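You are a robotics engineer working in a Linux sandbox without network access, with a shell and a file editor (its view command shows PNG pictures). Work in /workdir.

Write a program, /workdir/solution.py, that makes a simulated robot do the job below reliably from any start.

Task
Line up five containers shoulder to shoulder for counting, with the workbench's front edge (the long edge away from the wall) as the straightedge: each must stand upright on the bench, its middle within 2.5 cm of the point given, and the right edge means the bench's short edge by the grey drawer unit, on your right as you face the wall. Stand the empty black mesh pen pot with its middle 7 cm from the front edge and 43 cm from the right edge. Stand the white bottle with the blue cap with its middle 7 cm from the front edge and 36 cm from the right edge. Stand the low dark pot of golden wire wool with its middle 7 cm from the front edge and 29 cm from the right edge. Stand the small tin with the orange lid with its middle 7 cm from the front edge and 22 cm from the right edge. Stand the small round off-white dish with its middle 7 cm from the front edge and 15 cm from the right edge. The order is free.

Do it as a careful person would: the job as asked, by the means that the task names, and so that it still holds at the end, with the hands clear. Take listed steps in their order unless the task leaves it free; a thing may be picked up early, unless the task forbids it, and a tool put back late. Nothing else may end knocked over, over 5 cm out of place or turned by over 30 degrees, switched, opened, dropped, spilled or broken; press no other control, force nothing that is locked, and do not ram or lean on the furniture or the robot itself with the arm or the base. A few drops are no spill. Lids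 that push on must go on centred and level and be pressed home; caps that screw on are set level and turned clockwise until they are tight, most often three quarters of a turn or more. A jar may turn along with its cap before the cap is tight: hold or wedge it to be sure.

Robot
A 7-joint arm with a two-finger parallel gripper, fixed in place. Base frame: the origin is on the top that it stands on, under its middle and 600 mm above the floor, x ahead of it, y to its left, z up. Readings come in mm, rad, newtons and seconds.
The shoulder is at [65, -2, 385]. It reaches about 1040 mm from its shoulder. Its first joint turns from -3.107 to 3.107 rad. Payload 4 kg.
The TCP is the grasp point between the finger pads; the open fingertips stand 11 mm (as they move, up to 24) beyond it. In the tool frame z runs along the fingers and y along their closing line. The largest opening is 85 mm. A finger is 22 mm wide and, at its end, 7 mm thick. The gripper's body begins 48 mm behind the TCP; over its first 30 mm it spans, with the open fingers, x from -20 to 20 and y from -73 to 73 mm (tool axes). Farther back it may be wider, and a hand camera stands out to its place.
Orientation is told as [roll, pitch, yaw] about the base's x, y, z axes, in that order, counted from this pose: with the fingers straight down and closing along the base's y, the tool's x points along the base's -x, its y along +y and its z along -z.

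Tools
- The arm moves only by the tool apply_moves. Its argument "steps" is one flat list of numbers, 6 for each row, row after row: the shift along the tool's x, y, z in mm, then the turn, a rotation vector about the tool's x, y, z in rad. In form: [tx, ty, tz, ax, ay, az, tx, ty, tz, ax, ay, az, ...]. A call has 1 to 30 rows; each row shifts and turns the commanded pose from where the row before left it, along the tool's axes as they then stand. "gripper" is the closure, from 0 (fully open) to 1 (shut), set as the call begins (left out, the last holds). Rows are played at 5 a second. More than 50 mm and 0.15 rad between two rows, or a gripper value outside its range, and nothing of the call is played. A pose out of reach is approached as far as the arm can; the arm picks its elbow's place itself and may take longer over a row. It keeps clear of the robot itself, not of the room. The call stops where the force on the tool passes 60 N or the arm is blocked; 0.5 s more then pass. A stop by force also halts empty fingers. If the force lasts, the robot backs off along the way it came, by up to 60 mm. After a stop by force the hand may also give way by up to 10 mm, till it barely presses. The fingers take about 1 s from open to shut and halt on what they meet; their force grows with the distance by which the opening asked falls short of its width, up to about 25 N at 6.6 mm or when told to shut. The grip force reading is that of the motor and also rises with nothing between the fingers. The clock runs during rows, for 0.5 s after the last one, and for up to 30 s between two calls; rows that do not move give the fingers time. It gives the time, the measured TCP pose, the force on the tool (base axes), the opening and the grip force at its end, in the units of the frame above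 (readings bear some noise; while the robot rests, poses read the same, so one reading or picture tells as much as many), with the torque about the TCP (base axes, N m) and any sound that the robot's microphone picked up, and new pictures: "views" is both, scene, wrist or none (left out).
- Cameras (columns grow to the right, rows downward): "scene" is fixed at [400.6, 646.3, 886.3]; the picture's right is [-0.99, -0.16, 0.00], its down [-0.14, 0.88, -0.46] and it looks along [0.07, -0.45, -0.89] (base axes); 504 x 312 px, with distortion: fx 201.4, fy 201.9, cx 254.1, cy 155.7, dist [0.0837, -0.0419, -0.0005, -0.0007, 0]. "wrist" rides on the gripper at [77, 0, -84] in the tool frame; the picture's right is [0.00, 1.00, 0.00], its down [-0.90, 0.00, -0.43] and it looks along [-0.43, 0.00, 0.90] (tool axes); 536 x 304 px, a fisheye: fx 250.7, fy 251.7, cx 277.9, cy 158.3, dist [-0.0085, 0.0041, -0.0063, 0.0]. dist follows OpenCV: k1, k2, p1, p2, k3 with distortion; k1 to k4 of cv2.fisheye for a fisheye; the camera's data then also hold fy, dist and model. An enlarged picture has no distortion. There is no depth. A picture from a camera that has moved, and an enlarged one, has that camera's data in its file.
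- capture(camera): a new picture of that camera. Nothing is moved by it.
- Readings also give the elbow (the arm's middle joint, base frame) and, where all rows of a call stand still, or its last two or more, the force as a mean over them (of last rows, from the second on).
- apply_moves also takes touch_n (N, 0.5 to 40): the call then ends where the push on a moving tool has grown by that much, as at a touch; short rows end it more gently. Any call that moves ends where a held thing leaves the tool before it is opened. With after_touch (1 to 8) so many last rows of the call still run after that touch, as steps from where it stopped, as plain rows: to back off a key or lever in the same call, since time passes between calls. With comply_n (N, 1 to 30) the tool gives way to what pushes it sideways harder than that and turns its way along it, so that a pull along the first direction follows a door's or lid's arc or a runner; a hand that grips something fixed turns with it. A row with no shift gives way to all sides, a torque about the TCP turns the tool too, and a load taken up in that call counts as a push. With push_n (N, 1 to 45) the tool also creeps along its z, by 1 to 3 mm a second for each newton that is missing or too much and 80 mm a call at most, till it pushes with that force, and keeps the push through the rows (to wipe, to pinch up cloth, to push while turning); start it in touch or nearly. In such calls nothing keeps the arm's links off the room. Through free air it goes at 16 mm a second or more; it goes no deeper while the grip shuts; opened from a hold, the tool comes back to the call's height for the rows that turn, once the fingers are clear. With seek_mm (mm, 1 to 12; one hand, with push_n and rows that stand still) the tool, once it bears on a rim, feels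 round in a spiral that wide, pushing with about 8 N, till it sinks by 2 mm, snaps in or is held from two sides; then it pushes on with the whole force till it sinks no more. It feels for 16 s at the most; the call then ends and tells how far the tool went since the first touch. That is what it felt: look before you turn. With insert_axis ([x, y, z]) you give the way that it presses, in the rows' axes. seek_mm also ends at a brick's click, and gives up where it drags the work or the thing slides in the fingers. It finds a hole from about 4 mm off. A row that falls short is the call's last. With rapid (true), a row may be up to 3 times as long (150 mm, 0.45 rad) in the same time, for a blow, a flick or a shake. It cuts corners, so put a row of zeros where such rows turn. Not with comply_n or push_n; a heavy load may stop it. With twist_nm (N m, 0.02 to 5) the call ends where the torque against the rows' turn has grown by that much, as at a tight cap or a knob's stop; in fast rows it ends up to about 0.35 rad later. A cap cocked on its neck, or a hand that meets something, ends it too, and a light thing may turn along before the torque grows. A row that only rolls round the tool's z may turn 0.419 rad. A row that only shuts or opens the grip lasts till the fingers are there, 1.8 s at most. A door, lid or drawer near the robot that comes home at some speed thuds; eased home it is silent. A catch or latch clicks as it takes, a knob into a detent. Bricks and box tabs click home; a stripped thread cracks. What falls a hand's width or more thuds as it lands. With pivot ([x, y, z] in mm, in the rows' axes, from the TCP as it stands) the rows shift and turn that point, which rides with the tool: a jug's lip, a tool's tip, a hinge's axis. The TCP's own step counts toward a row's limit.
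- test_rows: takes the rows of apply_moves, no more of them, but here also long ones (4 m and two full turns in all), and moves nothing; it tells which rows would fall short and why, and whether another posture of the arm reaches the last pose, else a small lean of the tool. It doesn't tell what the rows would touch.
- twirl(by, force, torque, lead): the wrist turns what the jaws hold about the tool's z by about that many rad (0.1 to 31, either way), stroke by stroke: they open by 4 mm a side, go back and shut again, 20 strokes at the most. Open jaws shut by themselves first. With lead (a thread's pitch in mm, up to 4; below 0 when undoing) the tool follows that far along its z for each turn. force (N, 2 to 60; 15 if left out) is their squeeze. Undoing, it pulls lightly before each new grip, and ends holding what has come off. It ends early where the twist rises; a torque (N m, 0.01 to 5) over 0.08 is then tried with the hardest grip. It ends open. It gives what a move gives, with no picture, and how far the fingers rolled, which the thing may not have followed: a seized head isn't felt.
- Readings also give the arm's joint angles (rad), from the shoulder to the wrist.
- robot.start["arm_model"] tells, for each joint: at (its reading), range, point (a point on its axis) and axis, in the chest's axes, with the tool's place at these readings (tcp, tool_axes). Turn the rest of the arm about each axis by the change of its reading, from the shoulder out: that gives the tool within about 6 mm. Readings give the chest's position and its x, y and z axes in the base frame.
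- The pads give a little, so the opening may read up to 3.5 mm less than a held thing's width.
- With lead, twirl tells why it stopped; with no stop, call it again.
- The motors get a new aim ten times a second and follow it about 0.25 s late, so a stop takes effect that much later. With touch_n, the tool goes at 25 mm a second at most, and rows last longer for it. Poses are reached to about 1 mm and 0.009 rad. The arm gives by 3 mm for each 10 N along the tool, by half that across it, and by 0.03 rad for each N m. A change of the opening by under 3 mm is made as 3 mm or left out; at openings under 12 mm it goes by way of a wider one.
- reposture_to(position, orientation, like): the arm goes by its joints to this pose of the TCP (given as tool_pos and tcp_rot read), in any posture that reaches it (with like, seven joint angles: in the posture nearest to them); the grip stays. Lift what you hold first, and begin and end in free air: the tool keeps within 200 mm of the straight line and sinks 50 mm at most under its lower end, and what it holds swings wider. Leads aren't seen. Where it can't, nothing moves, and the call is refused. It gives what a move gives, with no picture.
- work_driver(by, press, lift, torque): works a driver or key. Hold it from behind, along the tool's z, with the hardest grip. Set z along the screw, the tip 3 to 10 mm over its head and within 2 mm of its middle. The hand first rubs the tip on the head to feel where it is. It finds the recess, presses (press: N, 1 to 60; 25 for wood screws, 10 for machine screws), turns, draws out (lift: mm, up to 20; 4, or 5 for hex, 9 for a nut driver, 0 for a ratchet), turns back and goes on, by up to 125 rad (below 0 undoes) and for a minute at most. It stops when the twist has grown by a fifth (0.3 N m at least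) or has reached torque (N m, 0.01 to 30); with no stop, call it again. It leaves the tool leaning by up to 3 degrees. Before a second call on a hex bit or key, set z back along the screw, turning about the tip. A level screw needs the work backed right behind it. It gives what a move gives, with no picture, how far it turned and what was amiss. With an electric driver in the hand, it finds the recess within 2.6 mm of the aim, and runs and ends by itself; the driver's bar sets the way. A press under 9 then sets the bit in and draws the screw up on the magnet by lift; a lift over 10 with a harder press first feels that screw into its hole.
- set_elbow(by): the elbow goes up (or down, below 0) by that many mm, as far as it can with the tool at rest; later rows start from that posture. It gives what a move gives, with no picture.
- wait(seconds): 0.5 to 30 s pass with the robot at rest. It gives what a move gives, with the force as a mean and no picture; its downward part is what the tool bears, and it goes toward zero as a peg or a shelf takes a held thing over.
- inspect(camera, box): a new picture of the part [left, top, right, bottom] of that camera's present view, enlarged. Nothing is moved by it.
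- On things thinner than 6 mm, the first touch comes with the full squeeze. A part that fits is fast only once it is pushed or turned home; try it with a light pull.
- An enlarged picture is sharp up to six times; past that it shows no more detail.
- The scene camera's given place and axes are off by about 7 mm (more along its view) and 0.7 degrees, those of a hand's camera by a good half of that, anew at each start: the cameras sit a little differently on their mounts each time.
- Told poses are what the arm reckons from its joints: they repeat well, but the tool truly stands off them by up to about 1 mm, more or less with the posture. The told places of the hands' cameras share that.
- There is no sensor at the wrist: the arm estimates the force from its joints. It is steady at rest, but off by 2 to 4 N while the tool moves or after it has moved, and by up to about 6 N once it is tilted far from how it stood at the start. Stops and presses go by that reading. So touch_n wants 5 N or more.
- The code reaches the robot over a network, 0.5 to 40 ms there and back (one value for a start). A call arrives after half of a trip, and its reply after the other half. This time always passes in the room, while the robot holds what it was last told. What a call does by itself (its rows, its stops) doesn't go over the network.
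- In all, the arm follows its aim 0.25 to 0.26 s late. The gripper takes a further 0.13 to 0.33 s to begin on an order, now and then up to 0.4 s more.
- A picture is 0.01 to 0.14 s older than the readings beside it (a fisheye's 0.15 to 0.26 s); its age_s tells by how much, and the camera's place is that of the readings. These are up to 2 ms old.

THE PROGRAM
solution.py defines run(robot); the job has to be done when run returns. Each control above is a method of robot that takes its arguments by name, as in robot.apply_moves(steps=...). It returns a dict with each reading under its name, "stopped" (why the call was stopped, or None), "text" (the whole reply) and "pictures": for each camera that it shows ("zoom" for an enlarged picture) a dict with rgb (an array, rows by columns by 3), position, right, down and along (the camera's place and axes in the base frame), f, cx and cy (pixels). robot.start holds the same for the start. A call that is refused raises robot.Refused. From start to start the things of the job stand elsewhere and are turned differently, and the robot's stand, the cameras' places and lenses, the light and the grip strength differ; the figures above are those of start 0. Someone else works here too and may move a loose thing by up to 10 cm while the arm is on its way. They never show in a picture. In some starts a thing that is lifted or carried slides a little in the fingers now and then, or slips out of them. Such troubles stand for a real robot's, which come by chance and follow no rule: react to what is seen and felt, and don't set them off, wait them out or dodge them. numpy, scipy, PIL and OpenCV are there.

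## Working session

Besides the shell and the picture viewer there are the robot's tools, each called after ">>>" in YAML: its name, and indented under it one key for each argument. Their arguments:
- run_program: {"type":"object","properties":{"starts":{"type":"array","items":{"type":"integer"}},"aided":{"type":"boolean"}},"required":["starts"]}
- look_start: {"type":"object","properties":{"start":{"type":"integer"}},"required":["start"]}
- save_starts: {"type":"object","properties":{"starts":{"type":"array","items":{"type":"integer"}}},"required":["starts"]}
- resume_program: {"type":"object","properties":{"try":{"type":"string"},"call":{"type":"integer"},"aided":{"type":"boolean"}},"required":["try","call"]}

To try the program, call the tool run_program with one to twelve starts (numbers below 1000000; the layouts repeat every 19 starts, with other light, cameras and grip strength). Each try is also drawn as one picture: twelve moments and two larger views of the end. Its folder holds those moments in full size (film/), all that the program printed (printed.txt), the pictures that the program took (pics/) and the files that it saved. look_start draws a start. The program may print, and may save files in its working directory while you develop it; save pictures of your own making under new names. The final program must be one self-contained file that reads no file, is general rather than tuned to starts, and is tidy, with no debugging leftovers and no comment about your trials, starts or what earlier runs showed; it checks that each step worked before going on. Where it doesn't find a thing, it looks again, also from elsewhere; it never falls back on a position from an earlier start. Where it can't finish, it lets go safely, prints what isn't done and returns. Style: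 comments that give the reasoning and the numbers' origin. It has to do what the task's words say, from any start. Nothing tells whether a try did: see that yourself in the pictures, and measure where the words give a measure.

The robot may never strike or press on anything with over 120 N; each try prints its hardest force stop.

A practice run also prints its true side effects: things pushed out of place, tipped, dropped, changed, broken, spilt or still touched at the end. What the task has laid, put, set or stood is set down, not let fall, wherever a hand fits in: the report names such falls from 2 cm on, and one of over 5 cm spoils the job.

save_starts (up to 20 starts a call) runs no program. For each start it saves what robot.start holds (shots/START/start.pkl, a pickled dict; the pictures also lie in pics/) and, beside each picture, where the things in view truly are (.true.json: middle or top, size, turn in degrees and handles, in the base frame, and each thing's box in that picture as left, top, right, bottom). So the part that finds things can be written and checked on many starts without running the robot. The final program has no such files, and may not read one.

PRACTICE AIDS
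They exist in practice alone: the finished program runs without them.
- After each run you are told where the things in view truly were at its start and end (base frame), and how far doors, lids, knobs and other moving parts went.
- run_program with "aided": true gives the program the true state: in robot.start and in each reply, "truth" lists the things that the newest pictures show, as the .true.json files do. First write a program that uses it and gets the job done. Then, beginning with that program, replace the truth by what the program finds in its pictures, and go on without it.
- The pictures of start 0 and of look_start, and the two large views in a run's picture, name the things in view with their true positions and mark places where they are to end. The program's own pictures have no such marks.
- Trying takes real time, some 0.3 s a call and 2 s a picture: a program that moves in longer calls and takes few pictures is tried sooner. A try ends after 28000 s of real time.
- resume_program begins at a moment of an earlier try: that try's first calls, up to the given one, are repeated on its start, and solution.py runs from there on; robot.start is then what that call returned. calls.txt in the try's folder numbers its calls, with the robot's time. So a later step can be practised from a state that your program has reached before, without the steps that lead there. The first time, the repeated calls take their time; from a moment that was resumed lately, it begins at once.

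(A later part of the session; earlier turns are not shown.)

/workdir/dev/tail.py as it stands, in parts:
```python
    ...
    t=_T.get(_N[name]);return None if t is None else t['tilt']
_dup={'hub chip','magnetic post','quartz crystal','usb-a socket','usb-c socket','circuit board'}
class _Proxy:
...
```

>>> run_program:
  starts: [33,34,35,36,38,39,42,45,49,51,56,58]
  aided: true

```text
start 33: the program ran to its end; ended at 301 s after 181 calls; force stops 0; side effects: none; picture: runs/011_start33/film.png
truly, at the start (base frame, mm): pen pot middle [803.0, 414.0, 209.0], turned 176.0 degrees; workbench middle [1100.0, 120.0, -220.0], turned 180.0 degrees; alcohol bottle middle [533.0, 452.0, 215.0], turned 84.0 degrees; tip cleaner pot middle [650.0, 420.0, 175.0], turned 180.0 degrees; sealed tin of flux middle [887.0, 346.0, 179.0], turned -1.0 degrees; alcohol dish middle [904.0, 257.0, 173.0], turned -19.0 degrees; soldering iron middle [415.0, 165.0, 194.0], turned -90.0 degrees; tube of solder wire middle [495.0, 242.0, 169.0], turned -90.0 degrees; tweezers leaf middle [536.0, 254.0, 165.0], turned to -0.0 degrees (shut 0.0, open 4.0); tweezers middle [541.0, 245.0, 165.0], turned -90.0 degrees; lid middle [533.0, 452.0, 266.0], turned 84.0 degrees; iron rest middle [415.0, 155.0, 182.0], turned -90.0 degrees; magnetic post middle [620.0, 217.0, 173.0], turned 180.0 degrees; magnetic post middle [632.0, 270.0, 173.0], turned 180.0 degrees; steel holder plate middle [650.0, 240.0, 162.0], turned 180.0 degrees; magnetic post middle [668.0, 210.0, 173.0], turned 180.0 degrees
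truly, at the end (base frame, mm): pen pot middle [680.0, 547.0, 209.0], turned -173.0 degrees; workbench middle [1100.0, 120.0, -220.0], turned 180.0 degrees; alcohol bottle middle [611.0, 548.0, 215.0], turned 49.0 degrees; tip cleaner pot middle [540.0, 548.0, 175.0], turned -178.0 degrees; sealed tin of flux middle [472.0, 549.0, 179.0], turned 22.0 degrees; alcohol dish middle [401.0, 549.0, 173.0], turned -1.0 degrees; lid middle [611.0, 548.0, 266.0], turned 49.0 degrees; brass wool middle [540.0, 548.0, 178.0], turned -178.0 degrees; tube of solder wire middle [495.0, 242.0, 169.0], turned -90.0 degrees; magnetic post middle [632.0, 270.0, 173.0], turned 180.0 degrees; tweezers leaf middle [536.0, 254.0, 165.0], turned to -0.0 degrees (shut 0.0, open 4.0); steel holder plate middle [650.0, 240.0, 162.0], turned 180.0 degrees; soldering iron middle [415.0, 165.0, 194.0], turned -90.0 degrees; iron rest middle [415.0, 155.0, 182.0], turned -90.0 degrees; iron cord middle [329.0, 151.0, 166.0]
truly, parts that move: tweezers leaf turns from 0 (shut) to 4 (open) degrees: -0 at the start, -0 to -0 on the way, -0 at the end; fan rotor turns from 0 (shut) to 360 (open) degrees: -0 at the start, -0 to -0 on the way, -0 at the end; heat dial turns from -60 (shut) to 60 (open) degrees: -60 at the start, -60 to -60 on the way, -60 at the end; station power switch turns from -12 (shut) to 12 (open) degrees: -12 at the start, -12 to -12 on the way, -12 at the end; fan switch turns from -12 (shut) to 12 (open) degrees: -12 at the start, -12 to -12 on the way, -12 at the end; tablet home key slides from 0 (shut) to 1 (open) mm: -0 at the start, -0 to -0 on the way, -0 at the end
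The pen pot stands 1 mm from its point.
The bottle stands 0 mm from its point.
The wool pot stands 1 mm from its point.
The tin stands 1 mm from its point.
The dish stands 0 mm from its point.

start 34: the program ran to its end; ended at 284 s after 176 calls; force stops 0; side effects: none; picture: runs/011_start34/film.png
truly, at the start (base frame, mm): pen pot middle [819.0, 349.0, 209.0], turned -95.0 degrees; workbench middle [1150.0, 70.0, -220.0], turned 180.0 degrees; alcohol bottle middle [435.0, 450.0, 215.0], turned 98.0 degrees; tip cleaner pot middle [700.0, 370.0, 175.0], turned 180.0 degrees; sealed tin of flux middle [1002.0, 185.0, 179.0], turned -85.0 degrees; alcohol dish middle [899.0, 45.0, 173.0], turned 168.0 degrees; soldering iron middle [465.0, 115.0, 194.0], turned -90.0 degrees; heat dial middle [413.0, -170.0, 204.0], turned to -60.0 degrees (shut -60.0, open 60.0); iron rest middle [465.0, 105.0, 182.0], turned -90.0 degrees; station power switch middle [470.0, -173.0, 184.0], turned to -12.0 degrees (shut -12.0, open 12.0); iron cord middle [379.0, 101.0, 166.0]; soldering station middle [435.0, -240.0, 204.0], turned 180.0 degrees; fan rotor middle [690.0, -179.0, 264.0], turned to -0.0 degrees (shut 0.0, open 360.0); tube of solder wire middle [545.0, 192.0, 169.0], turned -90.0 degrees; parts tray middle [690.0, 30.0, 166.0], turned 180.0 degrees; tweezers leaf middle [586.0, 204.0, 165.0], turned to -0.0 degrees (shut 0.0, open 4.0)
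truly, at the end (base frame, mm): pen pot middle [732.0, 498.0, 209.0], turned -83.0 degrees; workbench middle [1150.0, 70.0, -220.0], turned 180.0 degrees; alcohol bottle middle [665.0, 497.0, 215.0], turned 63.0 degrees; tip cleaner pot middle [592.0, 498.0, 175.0], turned -179.0 degrees; sealed tin of flux middle [524.0, 499.0, 179.0], turned -61.0 degrees; alcohol dish middle [451.0, 498.0, 173.0], turned -172.0 degrees; lid middle [665.0, 497.0, 266.0], turned 63.0 degrees; brass wool middle [592.0, 498.0, 178.0], turned -179.0 degrees; tube of solder wire middle [545.0, 192.0, 169.0], turned -90.0 degrees; tweezers leaf middle [586.0, 204.0, 165.0], turned to -0.0 degrees (shut 0.0, open 4.0); magnetic post middle [682.0, 220.0, 173.0], turned 180.0 degrees; steel holder plate middle [700.0, 190.0, 162.0], turned 180.0 degrees; soldering iron middle [465.0, 115.0, 194.0], turned -90.0 degrees; iron rest middle [465.0, 105.0, 182.0], turned -90.0 degrees; iron cord middle [379.0, 101.0, 166.0]
truly, parts that move: heat dial turns from -60 (shut) to 60 (open) degrees: -60 at the start, -60 to -60 on the way, -60 at the end; station power switch turns from -12 (shut) to 12 (open) degrees: -12 at the start, -12 to -12 on the way, -12 at the end; fan rotor turns from 0 (shut) to 360 (open) degrees: -0 at the start, -0 to -0 on the way, -0 at the end; tweezers leaf turns from 0 (shut) to 4 (open) degrees: -0 at the start, -0 to -0 on the way, -0 at the end; fan switch turns from -12 (shut) to 12 (open) degrees: -12 at the start, -12 to -12 on the way, -12 at the end; tablet home key slides from 0 (shut) to 1 (open) mm: -0 at the start, -0 to -0 on the way, -0 at the end
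The pen pot stands 0 mm from its point.
The bottle stands 2 mm from its point.
The wool pot stands 0 mm from its point.
The tin stands 3 mm from its point.
The dish stands 0 mm from its point.

start 35: the program ran to its end; ended at 309 s after 186 calls; force stops 0; side effects: none; picture: runs/011_start35/film.png
truly, at the start (base frame, mm): pen pot middle [750.0, 394.0, 209.0], turned -88.0 degrees; workbench middle [1100.0, 120.0, -220.0], turned 180.0 degrees; alcohol bottle middle [542.0, 363.0, 215.0], turned 94.0 degrees; tip cleaner pot middle [650.0, 420.0, 175.0], turned 180.0 degrees; sealed tin of flux middle [851.0, 347.0, 179.0], turned 180.0 degrees; alcohol dish middle [784.0, 211.0, 173.0], turned -162.0 degrees; lid middle [542.0, 363.0, 266.0], turned 94.0 degrees; soldering iron middle [415.0, 165.0, 194.0], turned -90.0 degrees; tube of solder wire middle [495.0, 242.0, 169.0], turned -90.0 degrees; tweezers leaf middle [536.0, 254.0, 165.0], turned to -0.0 degrees (shut 0.0, open 4.0); tweezers middle [541.0, 245.0, 165.0], turned -90.0 degrees; iron rest middle [415.0, 155.0, 182.0], turned -90.0 degrees; iron cord middle [329.0, 151.0, 166.0]; magnetic post middle [632.0, 270.0, 173.0], turned 180.0 degrees; magnetic post middle [620.0, 217.0, 173.0], turned 180.0 degrees; steel holder plate middle [650.0, 240.0, 162.0], turned 180.0 degrees
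truly, at the end (base frame, mm): pen pot middle [681.0, 551.0, 209.0], turned -76.0 degrees; workbench middle [1100.0, 120.0, -220.0], turned 180.0 degrees; alcohol bottle middle [611.0, 549.0, 215.0], turned 66.0 degrees; tip cleaner pot middle [540.0, 549.0, 175.0], turned -179.0 degrees; sealed tin of flux middle [471.0, 549.0, 179.0], turned 170.0 degrees; alcohol dish middle [400.0, 549.0, 173.0], turned -144.0 degrees; lid middle [611.0, 549.0, 266.0], turned 66.0 degrees; brass wool middle [540.0, 549.0, 178.0], turned -179.0 degrees; tube of solder wire middle [495.0, 242.0, 169.0], turned -90.0 degrees; magnetic post middle [632.0, 270.0, 173.0], turned 180.0 degrees; tweezers middle [541.0, 245.0, 165.0], turned -90.0 degrees; tweezers leaf middle [536.0, 254.0, 165.0], turned to -0.0 degrees (shut 0.0, open 4.0); steel holder plate middle [650.0, 240.0, 162.0], turned 180.0 degrees; soldering iron middle [415.0, 165.0, 194.0], turned -90.0 degrees; iron rest middle [415.0, 155.0, 182.0], turned -90.0 degrees; iron cord middle [329.0, 151.0, 166.0]
truly, parts that move: tweezers leaf turns from 0 (shut) to 4 (open) degrees: -0 at the start, -0 to -0 on the way, -0 at the end; fan rotor turns from 0 (shut) to 360 (open) degrees: -0 at the start, -0 to -0 on the way, -0 at the end; heat dial turns from -60 (shut) to 60 (open) degrees: -60 at the start, -60 to -60 on the way, -60 at the end; station power switch turns from -12 (shut) to 12 (open) degrees: -12 at the start, -12 to -12 on the way, -12 at the end; fan switch turns from -12 (shut) to 12 (open) degrees: -12 at the start, -12 to -12 on the way, -12 at the end; tablet home key slides from 0 (shut) to 1 (open) mm: -0 at the start, -0 to -0 on the way, -0 at the end
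The pen pot stands 4 mm from its point.
The bottle stands 1 mm from its point.
The wool pot stands 1 mm from its point.
The tin stands 1 mm from its point.
The dish stands 0 mm from its point.

start 36: the program ran to its end; ended at 276 s after 169 calls; force stops 0; side effects: none; picture: runs/011_start36/film.png
truly, at the start (base frame, mm): pen pot middle [820.0, 440.0, 209.0], turned 180.0 degrees; workbench middle [1100.0, 120.0, -220.0], turned 180.0 degrees; alcohol bottle middle [565.0, 458.0, 215.0], turned 68.0 degrees; tip cleaner pot middle [650.0, 420.0, 175.0], turned 180.0 degrees; sealed tin of flux middle [861.0, 65.0, 179.0], turned 19.0 degrees; alcohol dish middle [953.0, 240.0, 173.0], turned -90.0 degrees; soldering iron middle [415.0, 165.0, 194.0], turned -90.0 degrees; iron cord middle [329.0, 151.0, 166.0]; lid middle [565.0, 458.0, 266.0], turned 68.0 degrees; tube of solder wire middle [495.0, 242.0, 169.0], turned -90.0 degrees; iron rest middle [415.0, 155.0, 182.0], turned -90.0 degrees
truly, at the end (base frame, mm): pen pot middle [681.0, 548.0, 209.0], turned -168.0 degrees; workbench middle [1100.0, 120.0, -220.0], turned 180.0 degrees; alcohol bottle middle [613.0, 548.0, 215.0], turned 35.0 degrees; tip cleaner pot middle [542.0, 549.0, 175.0], turned -179.0 degrees; sealed tin of flux middle [471.0, 548.0, 179.0], turned 31.0 degrees; alcohol dish middle [401.0, 549.0, 173.0], turned -59.0 degrees; lid middle [613.0, 548.0, 266.0], turned 35.0 degrees; brass wool middle [542.0, 549.0, 178.0], turned -179.0 degrees; tube of solder wire middle [495.0, 242.0, 169.0], turned -90.0 degrees; magnetic post middle [632.0, 270.0, 173.0], turned 180.0 degrees; magnetic post middle [680.0, 262.0, 173.0], turned 180.0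 degrees; steel holder plate middle [650.0, 240.0, 162.0], turned 180.0 degrees; soldering iron middle [415.0, 165.0, 194.0], turned -90.0 degrees; iron rest middle [415.0, 155.0, 182.0], turned -90.0 degrees; iron cord middle [329.0, 151.0, 166.0]
truly, parts that move: fan rotor turns from 0 (shut) to 360 (open) degrees: -0 at the start, -0 to -0 on the way, -0 at the end; heat dial turns from -60 (shut) to 60 (open) degrees: -60 at the start, -60 to -60 on the way, -60 at the end; station power switch turns from -12 (shut) to 12 (open) degrees: -12 at the start, -12 to -12 on the way, -12 at the end; tweezers leaf turns from 0 (shut) to 4 (open) degrees: -0 at the start, -0 to -0 on the way, -0 at the end; fan switch turns from -12 (shut) to 12 (open) degrees: -12 at the start, -12 to -12 on the way, -12 at the end; tablet home key slides from 0 (shut) to 1 (open) mm: -0 at the start, -0 to -0 on the way, -0 at the end
The pen pot stands 1 mm from its point.
The bottle stands 2 mm from its point.
The wool pot stands 0 mm from its point.
The tin stands 0 mm from its point.
The dish stands 0 mm from its point.

start 38: the program ran to its end; ended at 328 s after 202 calls; force stops 0; side effects: none; picture: runs/011_start38/film.png
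truly, at the start (base frame, mm): pen pot middle [747.0, 389.0, 209.0], turned -9.0 degrees; workbench middle [1100.0, 120.0, -220.0], turned 180.0 degrees; alcohol bottle middle [386.0, 518.0, 215.0], turned 0.0 degrees; tip cleaner pot middle [650.0, 420.0, 175.0], turned 180.0 degrees; sealed tin of flux middle [832.0, 240.0, 179.0], turned -88.0 degrees; alcohol dish middle [922.0, 221.0, 173.0], turned -160.0 degrees; soldering iron middle [415.0, 165.0, 194.0], turned -90.0 degrees; lid middle [386.0, 518.0, 266.0], turned 0.0 degrees; tube of solder wire middle [495.0, 242.0, 169.0], turned -90.0 degrees; iron rest middle [415.0, 155.0, 182.0], turned -90.0 degrees; iron cord middle [329.0, 151.0, 166.0]; tweezers leaf middle [536.0, 254.0, 165.0], turned to -0.0 degrees (shut 0.0, open 4.0); tweezers middle [541.0, 245.0, 165.0], turned -90.0 degrees; magnetic post middle [620.0, 217.0, 173.0], turned 180.0 degrees; magnetic post middle [632.0, 270.0, 173.0], turned 180.0 degrees; steel holder plate middle [650.0, 240.0, 162.0], turned 180.0 degrees
truly, at the end (base frame, mm): pen pot middle [681.0, 551.0, 209.0], turned 4.0 degrees; workbench middle [1100.0, 120.0, -220.0], turned 180.0 degrees; alcohol bottle middle [609.0, 550.0, 215.0], turned -49.0 degrees; tip cleaner pot middle [540.0, 550.0, 175.0], turned -179.0 degrees; sealed tin of flux middle [470.0, 551.0, 179.0], turned -88.0 degrees; alcohol dish middle [399.0, 551.0, 173.0], turned -153.0 degrees; lid middle [609.0, 550.0, 266.0], turned -49.0 degrees; brass wool middle [540.0, 550.0, 178.0], turned -179.0 degrees; tube of solder wire middle [495.0, 242.0, 169.0], turned -90.0 degrees; magnetic post middle [632.0, 270.0, 173.0], turned 180.0 degrees; tweezers leaf middle [536.0, 254.0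, 165.0], turned to -0.0 degrees (shut 0.0, open 4.0); steel holder plate middle [650.0, 240.0, 162.0], turned 180.0 degrees; soldering iron middle [415.0, 165.0, 194.0], turned -90.0 degrees; iron rest middle [415.0, 155.0, 182.0], turned -90.0 degrees; iron cord middle [329.0, 151.0, 166.0]
truly, parts that move: tweezers leaf turns from 0 (shut) to 4 (open) degrees: -0 at the start, -0 to -0 on the way, -0 at the end; fan rotor turns from 0 (shut) to 360 (open) degrees: -0 at the start, -0 to -0 on the way, -0 at the end; heat dial turns from -60 (shut) to 60 (open) degrees: -60 at the start, -60 to -60 on the way, -60 at the end; station power switch turns from -12 (shut) to 12 (open) degrees: -12 at the start, -12 to -12 on the way, -12 at the end; fan switch turns from -12 (shut) to 12 (open) degrees: -12 at the start, -12 to -12 on the way, -12 at the end; tablet home key slides from 0 (shut) to 1 (open) mm: -0 at the start, -0 to -0 on the way, -0 at the end
The dish: it is no longer where it stood. Looking again.
The pen pot stands 1 mm from its point.
The bottle stands 0 mm from its point.
The wool pot stands 1 mm from its point.
The tin stands 1 mm from its point.
The dish stands 1 mm from its point.

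start 39: the program ran to its end; ended at 349 s after 218 calls; force stops 0; side effects: none; picture: runs/011_start39/film.png
truly, at the start (base frame, mm): pen pot middle [820.0, 390.0, 209.0], turned 180.0 degrees; workbench middle [1100.0, 70.0, -220.0], turned 180.0 degrees; alcohol bottle middle [352.0, 324.0, 215.0], turned 158.0 degrees; tip cleaner pot middle [650.0, 370.0, 175.0], turned 180.0 degrees; sealed tin of flux middle [856.0, 200.0, 179.0], turned 104.0 degrees; alcohol dish middle [869.0, 65.0, 173.0], turned -180.0 degrees; lid middle [352.0, 324.0, 266.0], turned 158.0 degrees; iron cord middle [329.0, 101.0, 166.0]; soldering iron middle [415.0, 115.0, 194.0], turned -90.0 degrees
truly, at the end (base frame, mm): pen pot middle [680.0, 497.0, 209.0], turned -160.0 degrees; workbench middle [1100.0, 70.0, -220.0], turned 180.0 degrees; alcohol bottle middle [611.0, 497.0, 215.0], turned 175.0 degrees; tip cleaner pot middle [541.0, 498.0, 175.0], turned -178.0 degrees; sealed tin of flux middle [470.0, 498.0, 179.0], turned 109.0 degrees; alcohol dish middle [400.0, 497.0, 173.0], turned -152.0 degrees; lid middle [611.0, 497.0, 266.0], turned 175.0 degrees; brass wool middle [541.0, 498.0, 178.0], turned -178.0 degrees; tube of solder wire middle [495.0, 192.0, 169.0], turned -90.0 degrees; tweezers leaf middle [536.0, 204.0, 165.0], turned to -0.0 degrees (shut 0.0, open 4.0); magnetic post middle [632.0, 220.0, 173.0], turned 180.0 degrees; steel holder plate middle [650.0, 190.0, 162.0], turned 180.0 degrees; soldering iron middle [415.0, 115.0, 194.0], turned -90.0 degrees; iron rest middle [415.0, 105.0, 182.0], turned -90.0 degrees; iron cord middle [329.0, 101.0, 166.0]
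truly, parts that move: tweezers leaf turns from 0 (shut) to 4 (open) degrees: -0 at the start, -0 to -0 on the way, -0 at the end; fan rotor turns from 0 (shut) to 360 (open) degrees: -0 at the start, -0 to -0 on the way, -0 at the end; heat dial turns from -60 (shut) to 60 (open) degrees: -60 at the start, -60 to -60 on the way, -60 at the end; station power switch turns from -12 (shut) to 12 (open) degrees: -12 at the start, -12 to -12 on the way, -12 at the end; fan switch turns from -12 (shut) to 12 (open) degrees: -12 at the start, -12 to -12 on the way, -12 at the end; tablet home key slides from 0 (shut) to 1 (open) mm: -0 at the start, -0 to -0 on the way, -0 at the end
The pen pot: it is slipping out of the fingers. Looking again.
The tin: it is slipping out of the fingers. Looking again.
The pen pot stands 1 mm from its point.
The bottle stands 1 mm from its point.
The wool pot stands 1 mm from its point.
The tin stands 0 mm from its point.
The dish stands 0 mm from its point.

start 42: the program ran to its end; ended at 269 s after 167 calls; force stops 0; side effects: none; picture: runs/011_start42/film.png
truly, at the start (base frame, mm): pen pot middle [808.0, 391.0, 209.0], turned -88.0 degrees; workbench middle [1150.0, 120.0, -220.0], turned 180.0 degrees; alcohol bottle middle [547.0, 459.0, 215.0], turned 164.0 degrees; tip cleaner pot middle [700.0, 420.0, 175.0], turned 180.0 degrees; sealed tin of flux middle [996.0, 348.0, 179.0], turned 90.0 degrees; alcohol dish middle [901.0, 57.0, 173.0], turned 172.0 degrees; soldering iron middle [465.0, 165.0, 194.0], turned -90.0 degrees; tube of solder wire middle [545.0, 242.0, 169.0], turned -90.0 degrees; iron rest middle [465.0, 155.0, 182.0], turned -90.0 degrees; lid middle [547.0, 459.0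, 266.0], turned 164.0 degrees; tweezers leaf middle [586.0, 254.0, 165.0], turned to -0.0 degrees (shut 0.0, open 4.0); tweezers middle [591.0, 245.0, 165.0], turned -90.0 degrees; iron cord middle [379.0, 151.0, 166.0]; magnetic post middle [670.0, 217.0, 173.0], turned 180.0 degrees; magnetic post middle [682.0, 270.0, 173.0], turned 180.0 degrees; steel holder plate middle [700.0, 240.0, 162.0], turned 180.0 degrees
truly, at the end (base frame, mm): pen pot middle [732.0, 553.0, 209.0], turned -76.0 degrees; workbench middle [1150.0, 120.0, -220.0], turned 180.0 degrees; alcohol bottle middle [662.0, 552.0, 215.0], turned 140.0 degrees; tip cleaner pot middle [591.0, 553.0, 175.0], turned -179.0 degrees; sealed tin of flux middle [522.0, 553.0, 179.0], turned 96.0 degrees; alcohol dish middle [450.0, 552.0, 173.0], turned -161.0 degrees; lid middle [662.0, 552.0, 266.0], turned 140.0 degrees; brass wool middle [591.0, 553.0, 178.0], turned -179.0 degrees; tube of solder wire middle [545.0, 242.0, 169.0], turned -90.0 degrees; tweezers leaf middle [586.0, 254.0, 165.0], turned to -0.0 degrees (shut 0.0, open 4.0); tweezers middle [591.0, 245.0, 165.0], turned -90.0 degrees; steel holder plate middle [700.0, 240.0, 162.0], turned 180.0 degrees; soldering iron middle [465.0, 165.0, 194.0], turned -90.0 degrees; iron rest middle [465.0, 155.0, 182.0], turned -90.0 degrees
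truly, parts that move: tweezers leaf turns from 0 (shut) to 4 (open) degrees: -0 at the start, -0 to -0 on the way, -0 at the end; heat dial turns from -60 (shut) to 60 (open) degrees: -60 at the start, -60 to -60 on the way, -60 at the end; station power switch turns from -12 (shut) to 12 (open) degrees: -12 at the start, -12 to -12 on the way, -12 at the end; fan rotor turns from 0 (shut) to 360 (open) degrees: -0 at the start, -0 to -0 on the way, -0 at the end; fan switch turns from -12 (shut) to 12 (open) degrees: -12 at the start, -12 to -12 on the way, -12 at the end; tablet home key slides from 0 (shut) to 1 (open) mm: -0 at the start, -0 to -0 on the way, -0 at the end
The pen pot stands 2 mm from its point.
The bottle stands 1 mm from its point.
The wool pot stands 2 mm from its point.
The tin stands 3 mm from its point.
The dish stands 1 mm from its point.

start 45: the program ran to its end; ended at 298 s after 184 calls; force stops 0; side effects: none; picture: runs/011_start45/film.png
truly, at the start (base frame, mm): pen pot middle [926.0, -355.0, 209.0], turned -47.0 degrees; workbench middle [863.0, -693.0, -220.0], turned 135.0 degrees; alcohol bottle middle [660.0, 103.0, 215.0], turned -57.0 degrees; tip cleaner pot middle [757.0, -163.0, 175.0], turned 135.0 degrees; sealed tin of flux middle [722.0, -350.0, 179.0], turned 138.0 degrees; alcohol dish middle [753.0, -530.0, 173.0], turned -136.0 degrees; fan rotor middle [361.0, -544.0, 264.0], turned to -0.0 degrees (shut 0.0, open 360.0); soldering iron middle [410.0, -177.0, 194.0], turned -135.0 degrees; heat dial middle [172.0, -341.0, 204.0], turned to -60.0 degrees (shut -60.0, open 60.0); iron rest middle [403.0, -184.0, 182.0], turned -135.0 degrees; station power switch middle [210.0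, -384.0, 184.0], turned to -12.0 degrees (shut -12.0, open 12.0); iron cord middle [339.0, -126.0, 166.0]; soldering station middle [138.0, -407.0, 204.0], turned 135.0 degrees; fume fan middle [357.0, -548.0, 246.0], turned 135.0 degrees; parts tray middle [509.0, -396.0, 166.0], turned 135.0 degrees; tube of solder wire middle [521.0, -179.0, 169.0], turned -135.0 degrees
truly, at the end (base frame, mm): pen pot middle [869.0, -91.0, 209.0], turned -31.0 degrees; workbench middle [863.0, -693.0, -220.0], turned 135.0 degrees; alcohol bottle middle [821.0, -41.0, 215.0], turned -106.0 degrees; tip cleaner pot middle [771.0, 8.0, 175.0], turned 141.0 degrees; sealed tin of flux middle [721.0, 58.0, 179.0], turned 158.0 degrees; alcohol dish middle [670.0, 107.0, 173.0], turned -112.0 degrees; lid middle [821.0, -41.0, 266.0], turned -106.0 degrees; brass wool middle [771.0, 8.0, 178.0], turned 141.0 degrees; tube of solder wire middle [521.0, -179.0, 169.0], turned -135.0 degrees; tweezers leaf middle [558.0, -199.0, 165.0], turned to -0.0 degrees (shut 0.0, open 4.0); magnetic post middle [638.0, -256.0, 173.0], turned 135.0 degrees; magnetic post middle [666.0, -295.0, 173.0], turned 135.0 degrees; steel holder plate middle [629.0, -290.0, 162.0], turned 135.0 degrees; soldering iron middle [410.0, -177.0, 194.0], turned -135.0 degrees; magnetic post middle [621.0, -324.0, 173.0], turned 135.0 degrees; iron rest middle [403.0, -184.0, 182.0], turned -135.0 degrees
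truly, parts that move: fan rotor turns from 0 (shut) to 360 (open) degrees: -0 at the start, -0 to -0 on the way, -0 at the end; heat dial turns from -60 (shut) to 60 (open) degrees: -60 at the start, -60 to -60 on the way, -60 at the end; station power switch turns from -12 (shut) to 12 (open) degrees: -12 at the start, -12 to -12 on the way, -12 at the end; tweezers leaf turns from 0 (shut) to 4 (open) degrees: -0 at the start, -0 to -0 on the way, -0 at the end; fan switch turns from -12 (shut) to 12 (open) degrees: -12 at the start, -12 to -12 on the way, -12 at the end; tablet home key slides from 0 (shut) to 1 (open) mm: -0 at the start, -0 to -0 on the way, -0 at the end
The dish: it is no longer where it stood. Looking again.
The pen pot stands 2 mm from its point.
The bottle stands 1 mm from its point.
The wool pot stands 1 mm from its point.
The tin stands 1 mm from its point.
The dish stands 2 mm from its point.

start 49: the program ran to its end; ended at 267 s after 165 calls; force stops 0; side effects: none; picture: runs/011_start49/film.png
truly, at the start (base frame, mm): pen pot middle [813.0, 339.0, 209.0], turned -86.0 degrees; workbench middle [1100.0, 70.0, -220.0], turned 180.0 degrees; alcohol bottle middle [525.0, 535.0, 215.0], turned -4.0 degrees; tip cleaner pot middle [650.0, 370.0, 175.0], turned 180.0 degrees; sealed tin of flux middle [902.0, 242.0, 179.0], turned 68.0 degrees; alcohol dish middle [863.0, -48.0, 173.0], turned 1.0 degrees; soldering iron middle [415.0, 115.0, 194.0], turned -90.0 degrees; tube of solder wire middle [495.0, 192.0, 169.0], turned -90.0 degrees; iron rest middle [415.0, 105.0, 182.0], turned -90.0 degrees; iron cord middle [329.0, 101.0, 166.0]; tweezers leaf middle [536.0, 204.0, 165.0], turned to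 -0.0 degrees (shut 0.0, open 4.0); tweezers middle [541.0, 195.0, 165.0], turned -90.0 degrees; lid middle [525.0, 535.0, 266.0], turned -4.0 degrees; magnetic post middle [632.0, 220.0, 173.0], turned 180.0 degrees; magnetic post middle [620.0, 167.0, 173.0], turned 180.0 degrees; brass wool middle [650.0, 370.0, 178.0], turned 180.0 degrees
truly, at the end (base frame, mm): pen pot middle [682.0, 499.0, 209.0], turned -71.0 degrees; workbench middle [1100.0, 70.0, -220.0], turned 180.0 degrees; alcohol bottle middle [613.0, 500.0, 215.0], turned -34.0 degrees; tip cleaner pot middle [543.0, 500.0, 175.0], turned -178.0 degrees; sealed tin of flux middle [473.0, 500.0, 179.0], turned 79.0 degrees; alcohol dish middle [401.0, 499.0, 173.0], turned 13.0 degrees; lid middle [613.0, 500.0, 266.0], turned -34.0 degrees; brass wool middle [543.0, 500.0, 178.0], turned -178.0 degrees; tube of solder wire middle [495.0, 192.0, 169.0], turned -90.0 degrees; tweezers leaf middle [536.0, 204.0, 165.0], turned to -0.0 degrees (shut 0.0, open 4.0); tweezers middle [541.0, 195.0, 165.0], turned -90.0 degrees; magnetic post middle [632.0, 220.0, 173.0], turned 180.0 degrees; magnetic post middle [680.0, 212.0, 173.0], turned 180.0 degrees; steel holder plate middle [650.0, 190.0, 162.0], turned 180.0 degrees; magnetic post middle [620.0, 167.0, 173.0], turned 180.0 degrees; soldering iron middle [415.0, 115.0, 194.0], turned -90.0 degrees
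truly, parts that move: tweezers leaf turns from 0 (shut) to 4 (open) degrees: -0 at the start, -0 to -0 on the way, -0 at the end; fan rotor turns from 0 (shut) to 360 (open) degrees: -0 at the start, -0 to -0 on the way, -0 at the end; heat dial turns from -60 (shut) to 60 (open) degrees: -60 at the start, -60 to -60 on the way, -60 at the end; station power switch turns from -12 (shut) to 12 (open) degrees: -12 at the start, -12 to -12 on the way, -12 at the end; fan switch turns from -12 (shut) to 12 (open) degrees: -12 at the start, -12 to -12 on the way, -12 at the end; tablet home key slides from 0 (shut) to 1 (open) mm: -0 at the start, -0 to -0 on the way, -0 at the end
The pen pot stands 0 mm from its point.
The bottle stands 1 mm from its point.
The wool pot stands 1 mm from its point.
The tin stands 2 mm from its point.
The dish stands 0 mm from its point.

start 51: the program ran to its end; ended at 263 s after 167 calls; force stops 0; side effects: none; picture: runs/011_start51/film.png
truly, at the start (base frame, mm): pen pot middle [821.0, 450.0, 209.0], turned -88.0 degrees; workbench middle [1150.0, 120.0, -220.0], turned 180.0 degrees; alcohol bottle middle [501.0, 591.0, 215.0], turned -98.0 degrees; tip cleaner pot middle [700.0, 420.0, 175.0], turned -180.0 degrees; sealed tin of flux middle [992.0, 318.0, 179.0], turned -9.0 degrees; alcohol dish middle [827.0, 257.0, 173.0], turned 176.0 degrees; soldering iron middle [465.0, 165.0, 194.0], turned -90.0 degrees; iron rest middle [465.0, 155.0, 182.0], turned -90.0 degrees; iron cord middle [379.0, 151.0, 166.0]; tube of solder wire middle [545.0, 242.0, 169.0], turned -90.0 degrees; tweezers leaf middle [586.0, 254.0, 165.0], turned to -0.0 degrees (shut 0.0, open 4.0); tweezers middle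 [591.0, 245.0, 165.0], turned -90.0 degrees; magnetic post middle [670.0, 217.0, 173.0], turned 180.0 degrees; heat dial middle [413.0, -120.0, 204.0], turned to -60.0 degrees (shut -60.0, open 60.0); magnetic post middle [682.0, 270.0, 173.0], turned 180.0 degrees; station power switch middle [470.0, -123.0, 184.0], turned to -12.0 degrees (shut -12.0, open 12.0)
truly, at the end (base frame, mm): pen pot middle [733.0, 550.0, 209.0], turned -79.0 degrees; workbench middle [1150.0, 120.0, -220.0], turned 180.0 degrees; alcohol bottle middle [663.0, 551.0, 215.0], turned -134.0 degrees; tip cleaner pot middle [592.0, 550.0, 175.0], turned -179.0 degrees; sealed tin of flux middle [523.0, 551.0, 179.0], turned -2.0 degrees; alcohol dish middle [453.0, 551.0, 173.0], turned -173.0 degrees; lid middle [663.0, 551.0, 266.0], turned -134.0 degrees; brass wool middle [592.0, 550.0, 178.0], turned -179.0 degrees; tube of solder wire middle [545.0, 242.0, 169.0], turned -90.0 degrees; magnetic post middle [682.0, 270.0, 173.0], turned 180.0 degrees; tweezers leaf middle [586.0, 254.0, 165.0], turned to -0.0 degrees (shut 0.0, open 4.0); tweezers middle [591.0, 245.0, 165.0], turned -90.0 degrees; magnetic post middle [730.0, 262.0, 173.0], turned 180.0 degrees; steel holder plate middle [700.0, 240.0, 162.0], turned 180.0 degrees; magnetic post middle [670.0, 217.0, 173.0], turned 180.0 degrees; soldering iron middle [465.0, 165.0, 194.0], turned -90.0 degrees
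truly, parts that move: tweezers leaf turns from 0 (shut) to 4 (open) degrees: -0 at the start, -0 to -0 on the way, -0 at the end; heat dial turns from -60 (shut) to 60 (open) degrees: -60 at the start, -60 to -60 on the way, -60 at the end; station power switch turns from -12 (shut) to 12 (open) degrees: -12 at the start, -12 to -12 on the way, -12 at the end; fan rotor turns from 0 (shut) to 360 (open) degrees: -0 at the start, -0 to -0 on the way, -0 at the end; fan switch turns from -12 (shut) to 12 (open) degrees: -12 at the start, -12 to -12 on the way, -12 at the end; tablet home key slides from 0 (shut) to 1 (open) mm: -0 at the start, -0 to -0 on the way, -0 at the end
The pen pot stands 3 mm from its point.
The bottle stands 1 mm from its point.
The wool pot stands 4 mm from its point.
The tin stands 2 mm from its point.
The dish stands 2 mm from its point.

start 56: the program ran to its end; ended at 336 s after 204 calls; force stops 0; side effects: none; picture: runs/011_start56/film.png
truly, at the start (base frame, mm): pen pot middle [850.0, 395.0, 209.0], turned -10.0 degrees; workbench middle [1100.0, 120.0, -220.0], turned 180.0 degrees; alcohol bottle middle [351.0, 429.0, 215.0], turned 179.0 degrees; tip cleaner pot middle [650.0, 420.0, 175.0], turned 180.0 degrees; sealed tin of flux middle [903.0, 282.0, 179.0], turned -3.0 degrees; alcohol dish middle [916.0, 6.0, 173.0], turned -176.0 degrees; soldering iron middle [415.0, 165.0, 194.0], turned -90.0 degrees; iron cord middle [329.0, 151.0, 166.0]; iron rest middle [415.0, 155.0, 182.0], turned -90.0 degrees; heat dial middle [363.0, -120.0, 204.0], turned to -60.0 degrees (shut -60.0, open 60.0); tube of solder wire middle [495.0, 242.0, 169.0], turned -90.0 degrees; station power switch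 middle [420.0, -123.0, 184.0], turned to -12.0 degrees (shut -12.0, open 12.0); lid middle [351.0, 429.0, 266.0], turned 179.0 degrees; tweezers leaf middle [536.0, 254.0, 165.0], turned to -0.0 degrees (shut 0.0, open 4.0); tweezers middle [541.0, 245.0, 165.0], turned -90.0 degrees; soldering station middle [385.0, -190.0, 204.0], turned 180.0 degrees
truly, at the end (base frame, mm): pen pot middle [681.0, 550.0, 209.0], turned 5.0 degrees; workbench middle [1100.0, 120.0, -220.0], turned 180.0 degrees; alcohol bottle middle [610.0, 549.0, 215.0], turned 91.0 degrees; tip cleaner pot middle [540.0, 550.0, 175.0], turned -178.0 degrees; sealed tin of flux middle [471.0, 551.0, 179.0], turned -4.0 degrees; alcohol dish middle [402.0, 552.0, 173.0], turned -95.0 degrees; lid middle [610.0, 549.0, 266.0], turned 91.0 degrees; brass wool middle [540.0, 550.0, 178.0], turned -178.0 degrees; tube of solder wire middle [495.0, 242.0, 169.0], turned -90.0 degrees; magnetic post middle [632.0, 270.0, 173.0], turned 180.0 degrees; tweezers leaf middle [536.0, 254.0, 165.0], turned to -0.0 degrees (shut 0.0, open 4.0); magnetic post middle [680.0, 262.0, 173.0], turned 180.0 degrees; steel holder plate middle [650.0, 240.0, 162.0], turned 180.0 degrees; soldering iron middle [415.0, 165.0, 194.0], turned -90.0 degrees; iron rest middle [415.0, 155.0, 182.0], turned -90.0 degrees
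truly, parts that move: heat dial turns from -60 (shut) to 60 (open) degrees: -60 at the start, -60 to -60 on the way, -60 at the end; station power switch turns from -12 (shut) to 12 (open) degrees: -12 at the start, -12 to -12 on the way, -12 at the end; tweezers leaf turns from 0 (shut) to 4 (open) degrees: -0 at the start, -0 to -0 on the way, -0 at the end; fan rotor turns from 0 (shut) to 360 (open) degrees: -0 at the start, -0 to -0 on the way, -0 at the end; fan switch turns from -12 (shut) to 12 (open) degrees: -12 at the start, -12 to -12 on the way, -12 at the end; tablet home key slides from 0 (shut) to 1 (open) mm: -0 at the start, -0 to -0 on the way, -0 at the end
The dish: it is slipping out of the fingers. Looking again.
The pen pot stands 6 mm from its point.
The bottle stands 2 mm from its point.
The wool pot stands 1 mm from its point.
The tin stands 1 mm from its point.
The dish stands 2 mm from its point.

start 58: the program ran to its end; ended at 282 s after 168 calls; force stops 0; side effects: none; picture: runs/011_start58/film.png
truly, at the start (base frame, mm): pen pot middle [820.0, 390.0, 209.0], turned 180.0 degrees; workbench middle [1100.0, 70.0, -220.0], turned 180.0 degrees; alcohol bottle middle [352.0, 324.0, 215.0], turned 158.0 degrees; tip cleaner pot middle [650.0, 370.0, 175.0], turned 180.0 degrees; sealed tin of flux middle [856.0, 200.0, 179.0], turned 104.0 degrees; alcohol dish middle [869.0, 65.0, 173.0], turned -180.0 degrees; soldering iron middle [415.0, 115.0, 194.0], turned -90.0 degrees; iron rest middle [415.0, 105.0, 182.0], turned -90.0 degrees; iron cord middle [329.0, 101.0, 166.0]; tube of solder wire middle [495.0, 192.0, 169.0], turned -90.0 degrees; lid middle [352.0, 324.0, 266.0], turned 158.0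 degrees; tweezers leaf middle [536.0, 204.0, 165.0], turned to -0.0 degrees (shut 0.0, open 4.0); tweezers middle [541.0, 195.0, 165.0], turned -90.0 degrees; magnetic post middle [620.0, 167.0, 173.0], turned 180.0 degrees; parts tray middle [640.0, 30.0, 166.0], turned 180.0 degrees; heat dial middle [363.0, -170.0, 204.0], turned to -60.0 degrees (shut -60.0, open 60.0)
truly, at the end (base frame, mm): pen pot middle [681.0, 495.0, 209.0], turned -169.0 degrees; workbench middle [1100.0, 70.0, -220.0], turned 180.0 degrees; alcohol bottle middle [608.0, 493.0, 215.0], turned 80.0 degrees; tip cleaner pot middle [539.0, 495.0, 175.0], turned -177.0 degrees; sealed tin of flux middle [469.0, 495.0, 179.0], turned 105.0 degrees; alcohol dish middle [400.0, 496.0, 173.0], turned -152.0 degrees; lid middle [608.0, 493.0, 266.0], turned 80.0 degrees; brass wool middle [539.0, 495.0, 178.0], turned -177.0 degrees; tube of solder wire middle [495.0, 192.0, 169.0], turned -90.0 degrees; magnetic post middle [632.0, 220.0, 173.0], turned 180.0 degrees; magnetic post middle [680.0, 212.0, 173.0], turned 180.0 degrees; steel holder plate middle [650.0, 190.0, 162.0], turned 180.0 degrees; soldering iron middle [415.0, 115.0, 194.0], turned -90.0 degrees; magnetic post middle [668.0, 160.0, 173.0], turned 180.0 degrees; iron rest middle [415.0, 105.0, 182.0], turned -90.0 degrees; iron cord middle [329.0, 101.0, 166.0]
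truly, parts that move: tweezers leaf turns from 0 (shut) to 4 (open) degrees: -0 at the start, -0 to -0 on the way, -0 at the end; heat dial turns from -60 (shut) to 60 (open) degrees: -60 at the start, -60 to -60 on the way, -60 at the end; fan rotor turns from 0 (shut) to 360 (open) degrees: -0 at the start, -0 to -0 on the way, -0 at the end; station power switch turns from -12 (shut) to 12 (open) degrees: -12 at the start, -12 to -12 on the way, -12 at the end; fan switch turns from -12 (shut) to 12 (open) degrees: -12 at the start, -12 to -12 on the way, -12 at the end; tablet home key slides from 0 (shut) to 1 (open) mm: -0 at the start, -0 to -0 on the way, -0 at the end
The pen pot stands 2 mm from its point.
The bottle stands 1 mm from its point.
The wool pot stands 1 mm from its point.
The tin stands 0 mm from its point.
The dish stands 1 mm from its point.
```

```bash
cd /workdir; sed -i "s/'circuit board'}/'circuit board','can capacitor'}/" dev/tail.py; python dev/rep.py 011 | uniq | cut -c1-170 | awk '!(/! take|capacitor/)' | head -90
```

```text
== 011_start33 layout 14
PLAN #17 p7 pen pot lean 36 h 88 | sw 0 bk 29/40 op 85 m 18 | sw 0 bk 29/40 op 85 m 18 | lift 18 [[553, 203], [430, 70]]
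  down 2.0 True [ 0.7  1.  -0.   0.9  0.1  0.6 -0. ]
PLAN #92 p31 tin lean 48 h 28 | sw -24 bk 44/40 op 66 m 15 | sw -36 bk 44/40 op 85 m 16 | lift 18 [[636, 271], [205, 165], [220, 70]]
   MOVED# 102 sealed tin of flux [887.0, 346.0, 179.0] [986.0, 347.0, 179.0] 0 tcp [841.3 346.9 268.9]
  take False 66.3 [(1.3, 1.0), (1.1, 1.0), (0.9, 0.64)]
   cpu 26 t 300.6 min support 0.75
== 011_start34 layout 15
PLAN #128 p45 dish lean 36 h 24 | sw 0 bk 23/31 op 85 m 18 | sw -24 bk 23/31 op 85 m 17 | lift 18 [[598, 521], [525, 245], [125, 125], [150, 70]]
   MOVED# 135 alcohol dish [899.0, 45.0, 173.0] [923.0, 115.0, 173.0] 0 tcp [877.6  43.6 311.3]
  take False 84.8 [(1.6, 1.0), (0.6, 1.0)]
   cpu 26 t 283.9 min support 0.64
== 011_start35 layout 16
PLAN #65 p22 wool pot lean 36 h 25 | sw 0 bk 27/37 op 85 m 18 | sw -12 bk 27/37 op 85 m 17 | lift 18 [[400, 200], [285, 125], [290, 70]]
  take False 85.1 [(0.2, 1.0), (0.6, 1.0), (0.6, 0.99)]
PLAN #103 p34 tin lean 36 h 28 | sw 0 bk 29/40 op 85 m 18 | sw -36 bk 29/40 op 85 m 17 | lift 18 [[601, 272], [205, 125], [220, 70]]
   MOVED# 110 sealed tin of flux [851.0, 347.0, 179.0] [908.0, 390.0, 179.0] 0 tcp [824.1 335.3 310.4]
  take False 85.1 [(0.1, 1.0), (1.2, 1.0)]
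   cpu 29 t 308.5 min support 0.74
== 011_start36 layout 17
   cpu 24 t 275.6 min support 0.82
== 011_start38 layout 0
PLAN #93 p32 tin lean 36 h 28 | sw 0 bk 29/40 op 85 m 18 | sw -36 bk 29/40 op 85 m 17 | lift 18 [[583, 379], [565, 285], [205, 125], [220, 70]]
NOPLAN ['dish']
  find_again dish [-1.3  0.3] 0 p 45
check_row {'pen pot': 1.3, 'bottle': 0.3, 'wool pot': 0.9, 'tin': 1.1, 'dish': 617.0}
survey [-1.2  0.6 -3.5] [249.  620.9] -0.2 {'pen pot': (-1, -1), 'bottle': (-1, 0), 'wool pot': (-1, -1), 'tin': (-1, -2), 'dish': (-1, -1)}
PLAN #148 p52 dish lean 42 h 24 | sw 0 bk 28/31 op 85 m 18 | sw -36 bk 28/31 op 85 m 16 | lift 18 [[673, 398], [485, 245], [125, 125], [150, 70]]
   MOVED# 157 alcohol dish [922.0, 221.0, 173.0] [880.0, 266.0, 173.0] 0 tcp [894.5 214.3 263.4]
  ! measure_close it is no longer where it stood # 158
  find_again dish [-1.3  0.3] 0 p 55
   cpu 31 t 328.4 min support 0.77
== 011_start39 layout 1
PLAN #16 p7 pen pot lean 36 h 88 | sw 0 bk 29/40 op 85 m 18 | sw 0 bk 29/40 op 85 m 18 | lift 18 [[571, 177], [430, 70]]
   held 12 [  -1.3   -0.5 -108.1] tilt 0 w 78.5
  ! follow_route it is slipping out of the fingers # 33
  down 20.2 True [ 0.6  1.  -0.   1.   0.   0.6 -0. ]
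  find_again pen pot [-0.  -0.1] 0 p 13
PLAN #117 p38 tin lean 36 h 28 | sw 0 bk 29/40 op 85 m 18 | sw -24 bk 29/40 op 85 m 17 | lift 18 [[605, 367], [565, 285], [205, 125], [220, 70]]
   held 47 [ -3.4  -0.1 -29.9] tilt 3 w 53.0
  ! follow_route it is slipping out of the fingers # 142
  down 3.6 True [ 1.   0.7  0.4  1.8 -0.1  0.  -0.3]
  find_again tin [-0.7 -1.1] 0 p 48
   cpu 32 t 349.0 min support 0.7
== 011_start42 layout 4
   cpu 21 t 268.8 min support 0.73
== 011_start45 layout 7
PLAN #126 p44 dish lean 36 h 24 | sw 0 bk 23/31 op 85 m 18 | sw -24 bk 23/31 op 85 m 17 | lift 18 [[658, 461], [525, 245], [125, 125], [150, 70]]
   MOVED# 135 alcohol dish [753.0, -530.0, 173.0] [689.0, -568.0, 173.0] 0 tcp [ 737.4 -515.   262.5]
  ! measure_close it is no longer where it stood # 136
  find_again dish [2.4 0.9] 0 p 47
   cpu 31 t 297.9 min support 0.74
== 011_start49 layout 11
PLAN #122 p42 dish lean 24 h 28 | sw 24 bk 12/27 op 85 m 8 | sw -24 bk 12/27 op 85 m 16 | lift 18 [[612, 617], [525, 245], [125, 125], [150, 70]]
   cpu 25 t 266.5 min support 0.75
== 011_start51 layout 13
   cpu 21 t 262.8 min support 0.81
== 011_start56 layout 18
PLAN #130 p46 dish lean 60 h 24 | sw -48 bk 54/31 op 85 m 14 | sw -24 bk 54/31 op 85 m 16 | lift 18 [[666, 614], [605, 285], [125, 125], [150, 70]]
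   held 52 [  4.1   0.7 -43.2] tilt 3 w 64.4
  ! follow_route it is slipping out of the fingers # 149
  down 17.8 True [ 0.3  1.4  0.1  0.6  1.   1.  -1.7]
  find_again dish [0.7 1.2] 0 p 53
PLAN #159 p54 dish lean 54 h 24 | sw -48 bk 43/31 op 85 m 13 | sw -24 bk 43/31 op 85 m 16 | lift 18 [[668, 615], [525, 245], [125, 125], [150, 70]]
check_row {'pen pot': 5.6, 'bottle': 1.5, 'wool pot': 0.8, 'tin': 1.0, 'dish': 2.4}
   cpu 27 t 335.8 min support 0.77
== 011_start58 layout 1
PLAN #93 p32 tin lean 36 h 28 | sw 0 bk 29/40 op 85 m 18 | sw -36 bk 29/40 op 85 m 17 | lift 18 [[607, 365], [485, 245], [205, 125], [220, 70]]
  down 2.4 True [ 1.5  0.9  0.7  1.7 -0.2  0.3 -0.7]
   cpu 25 t 281.8 min support 0.74
```

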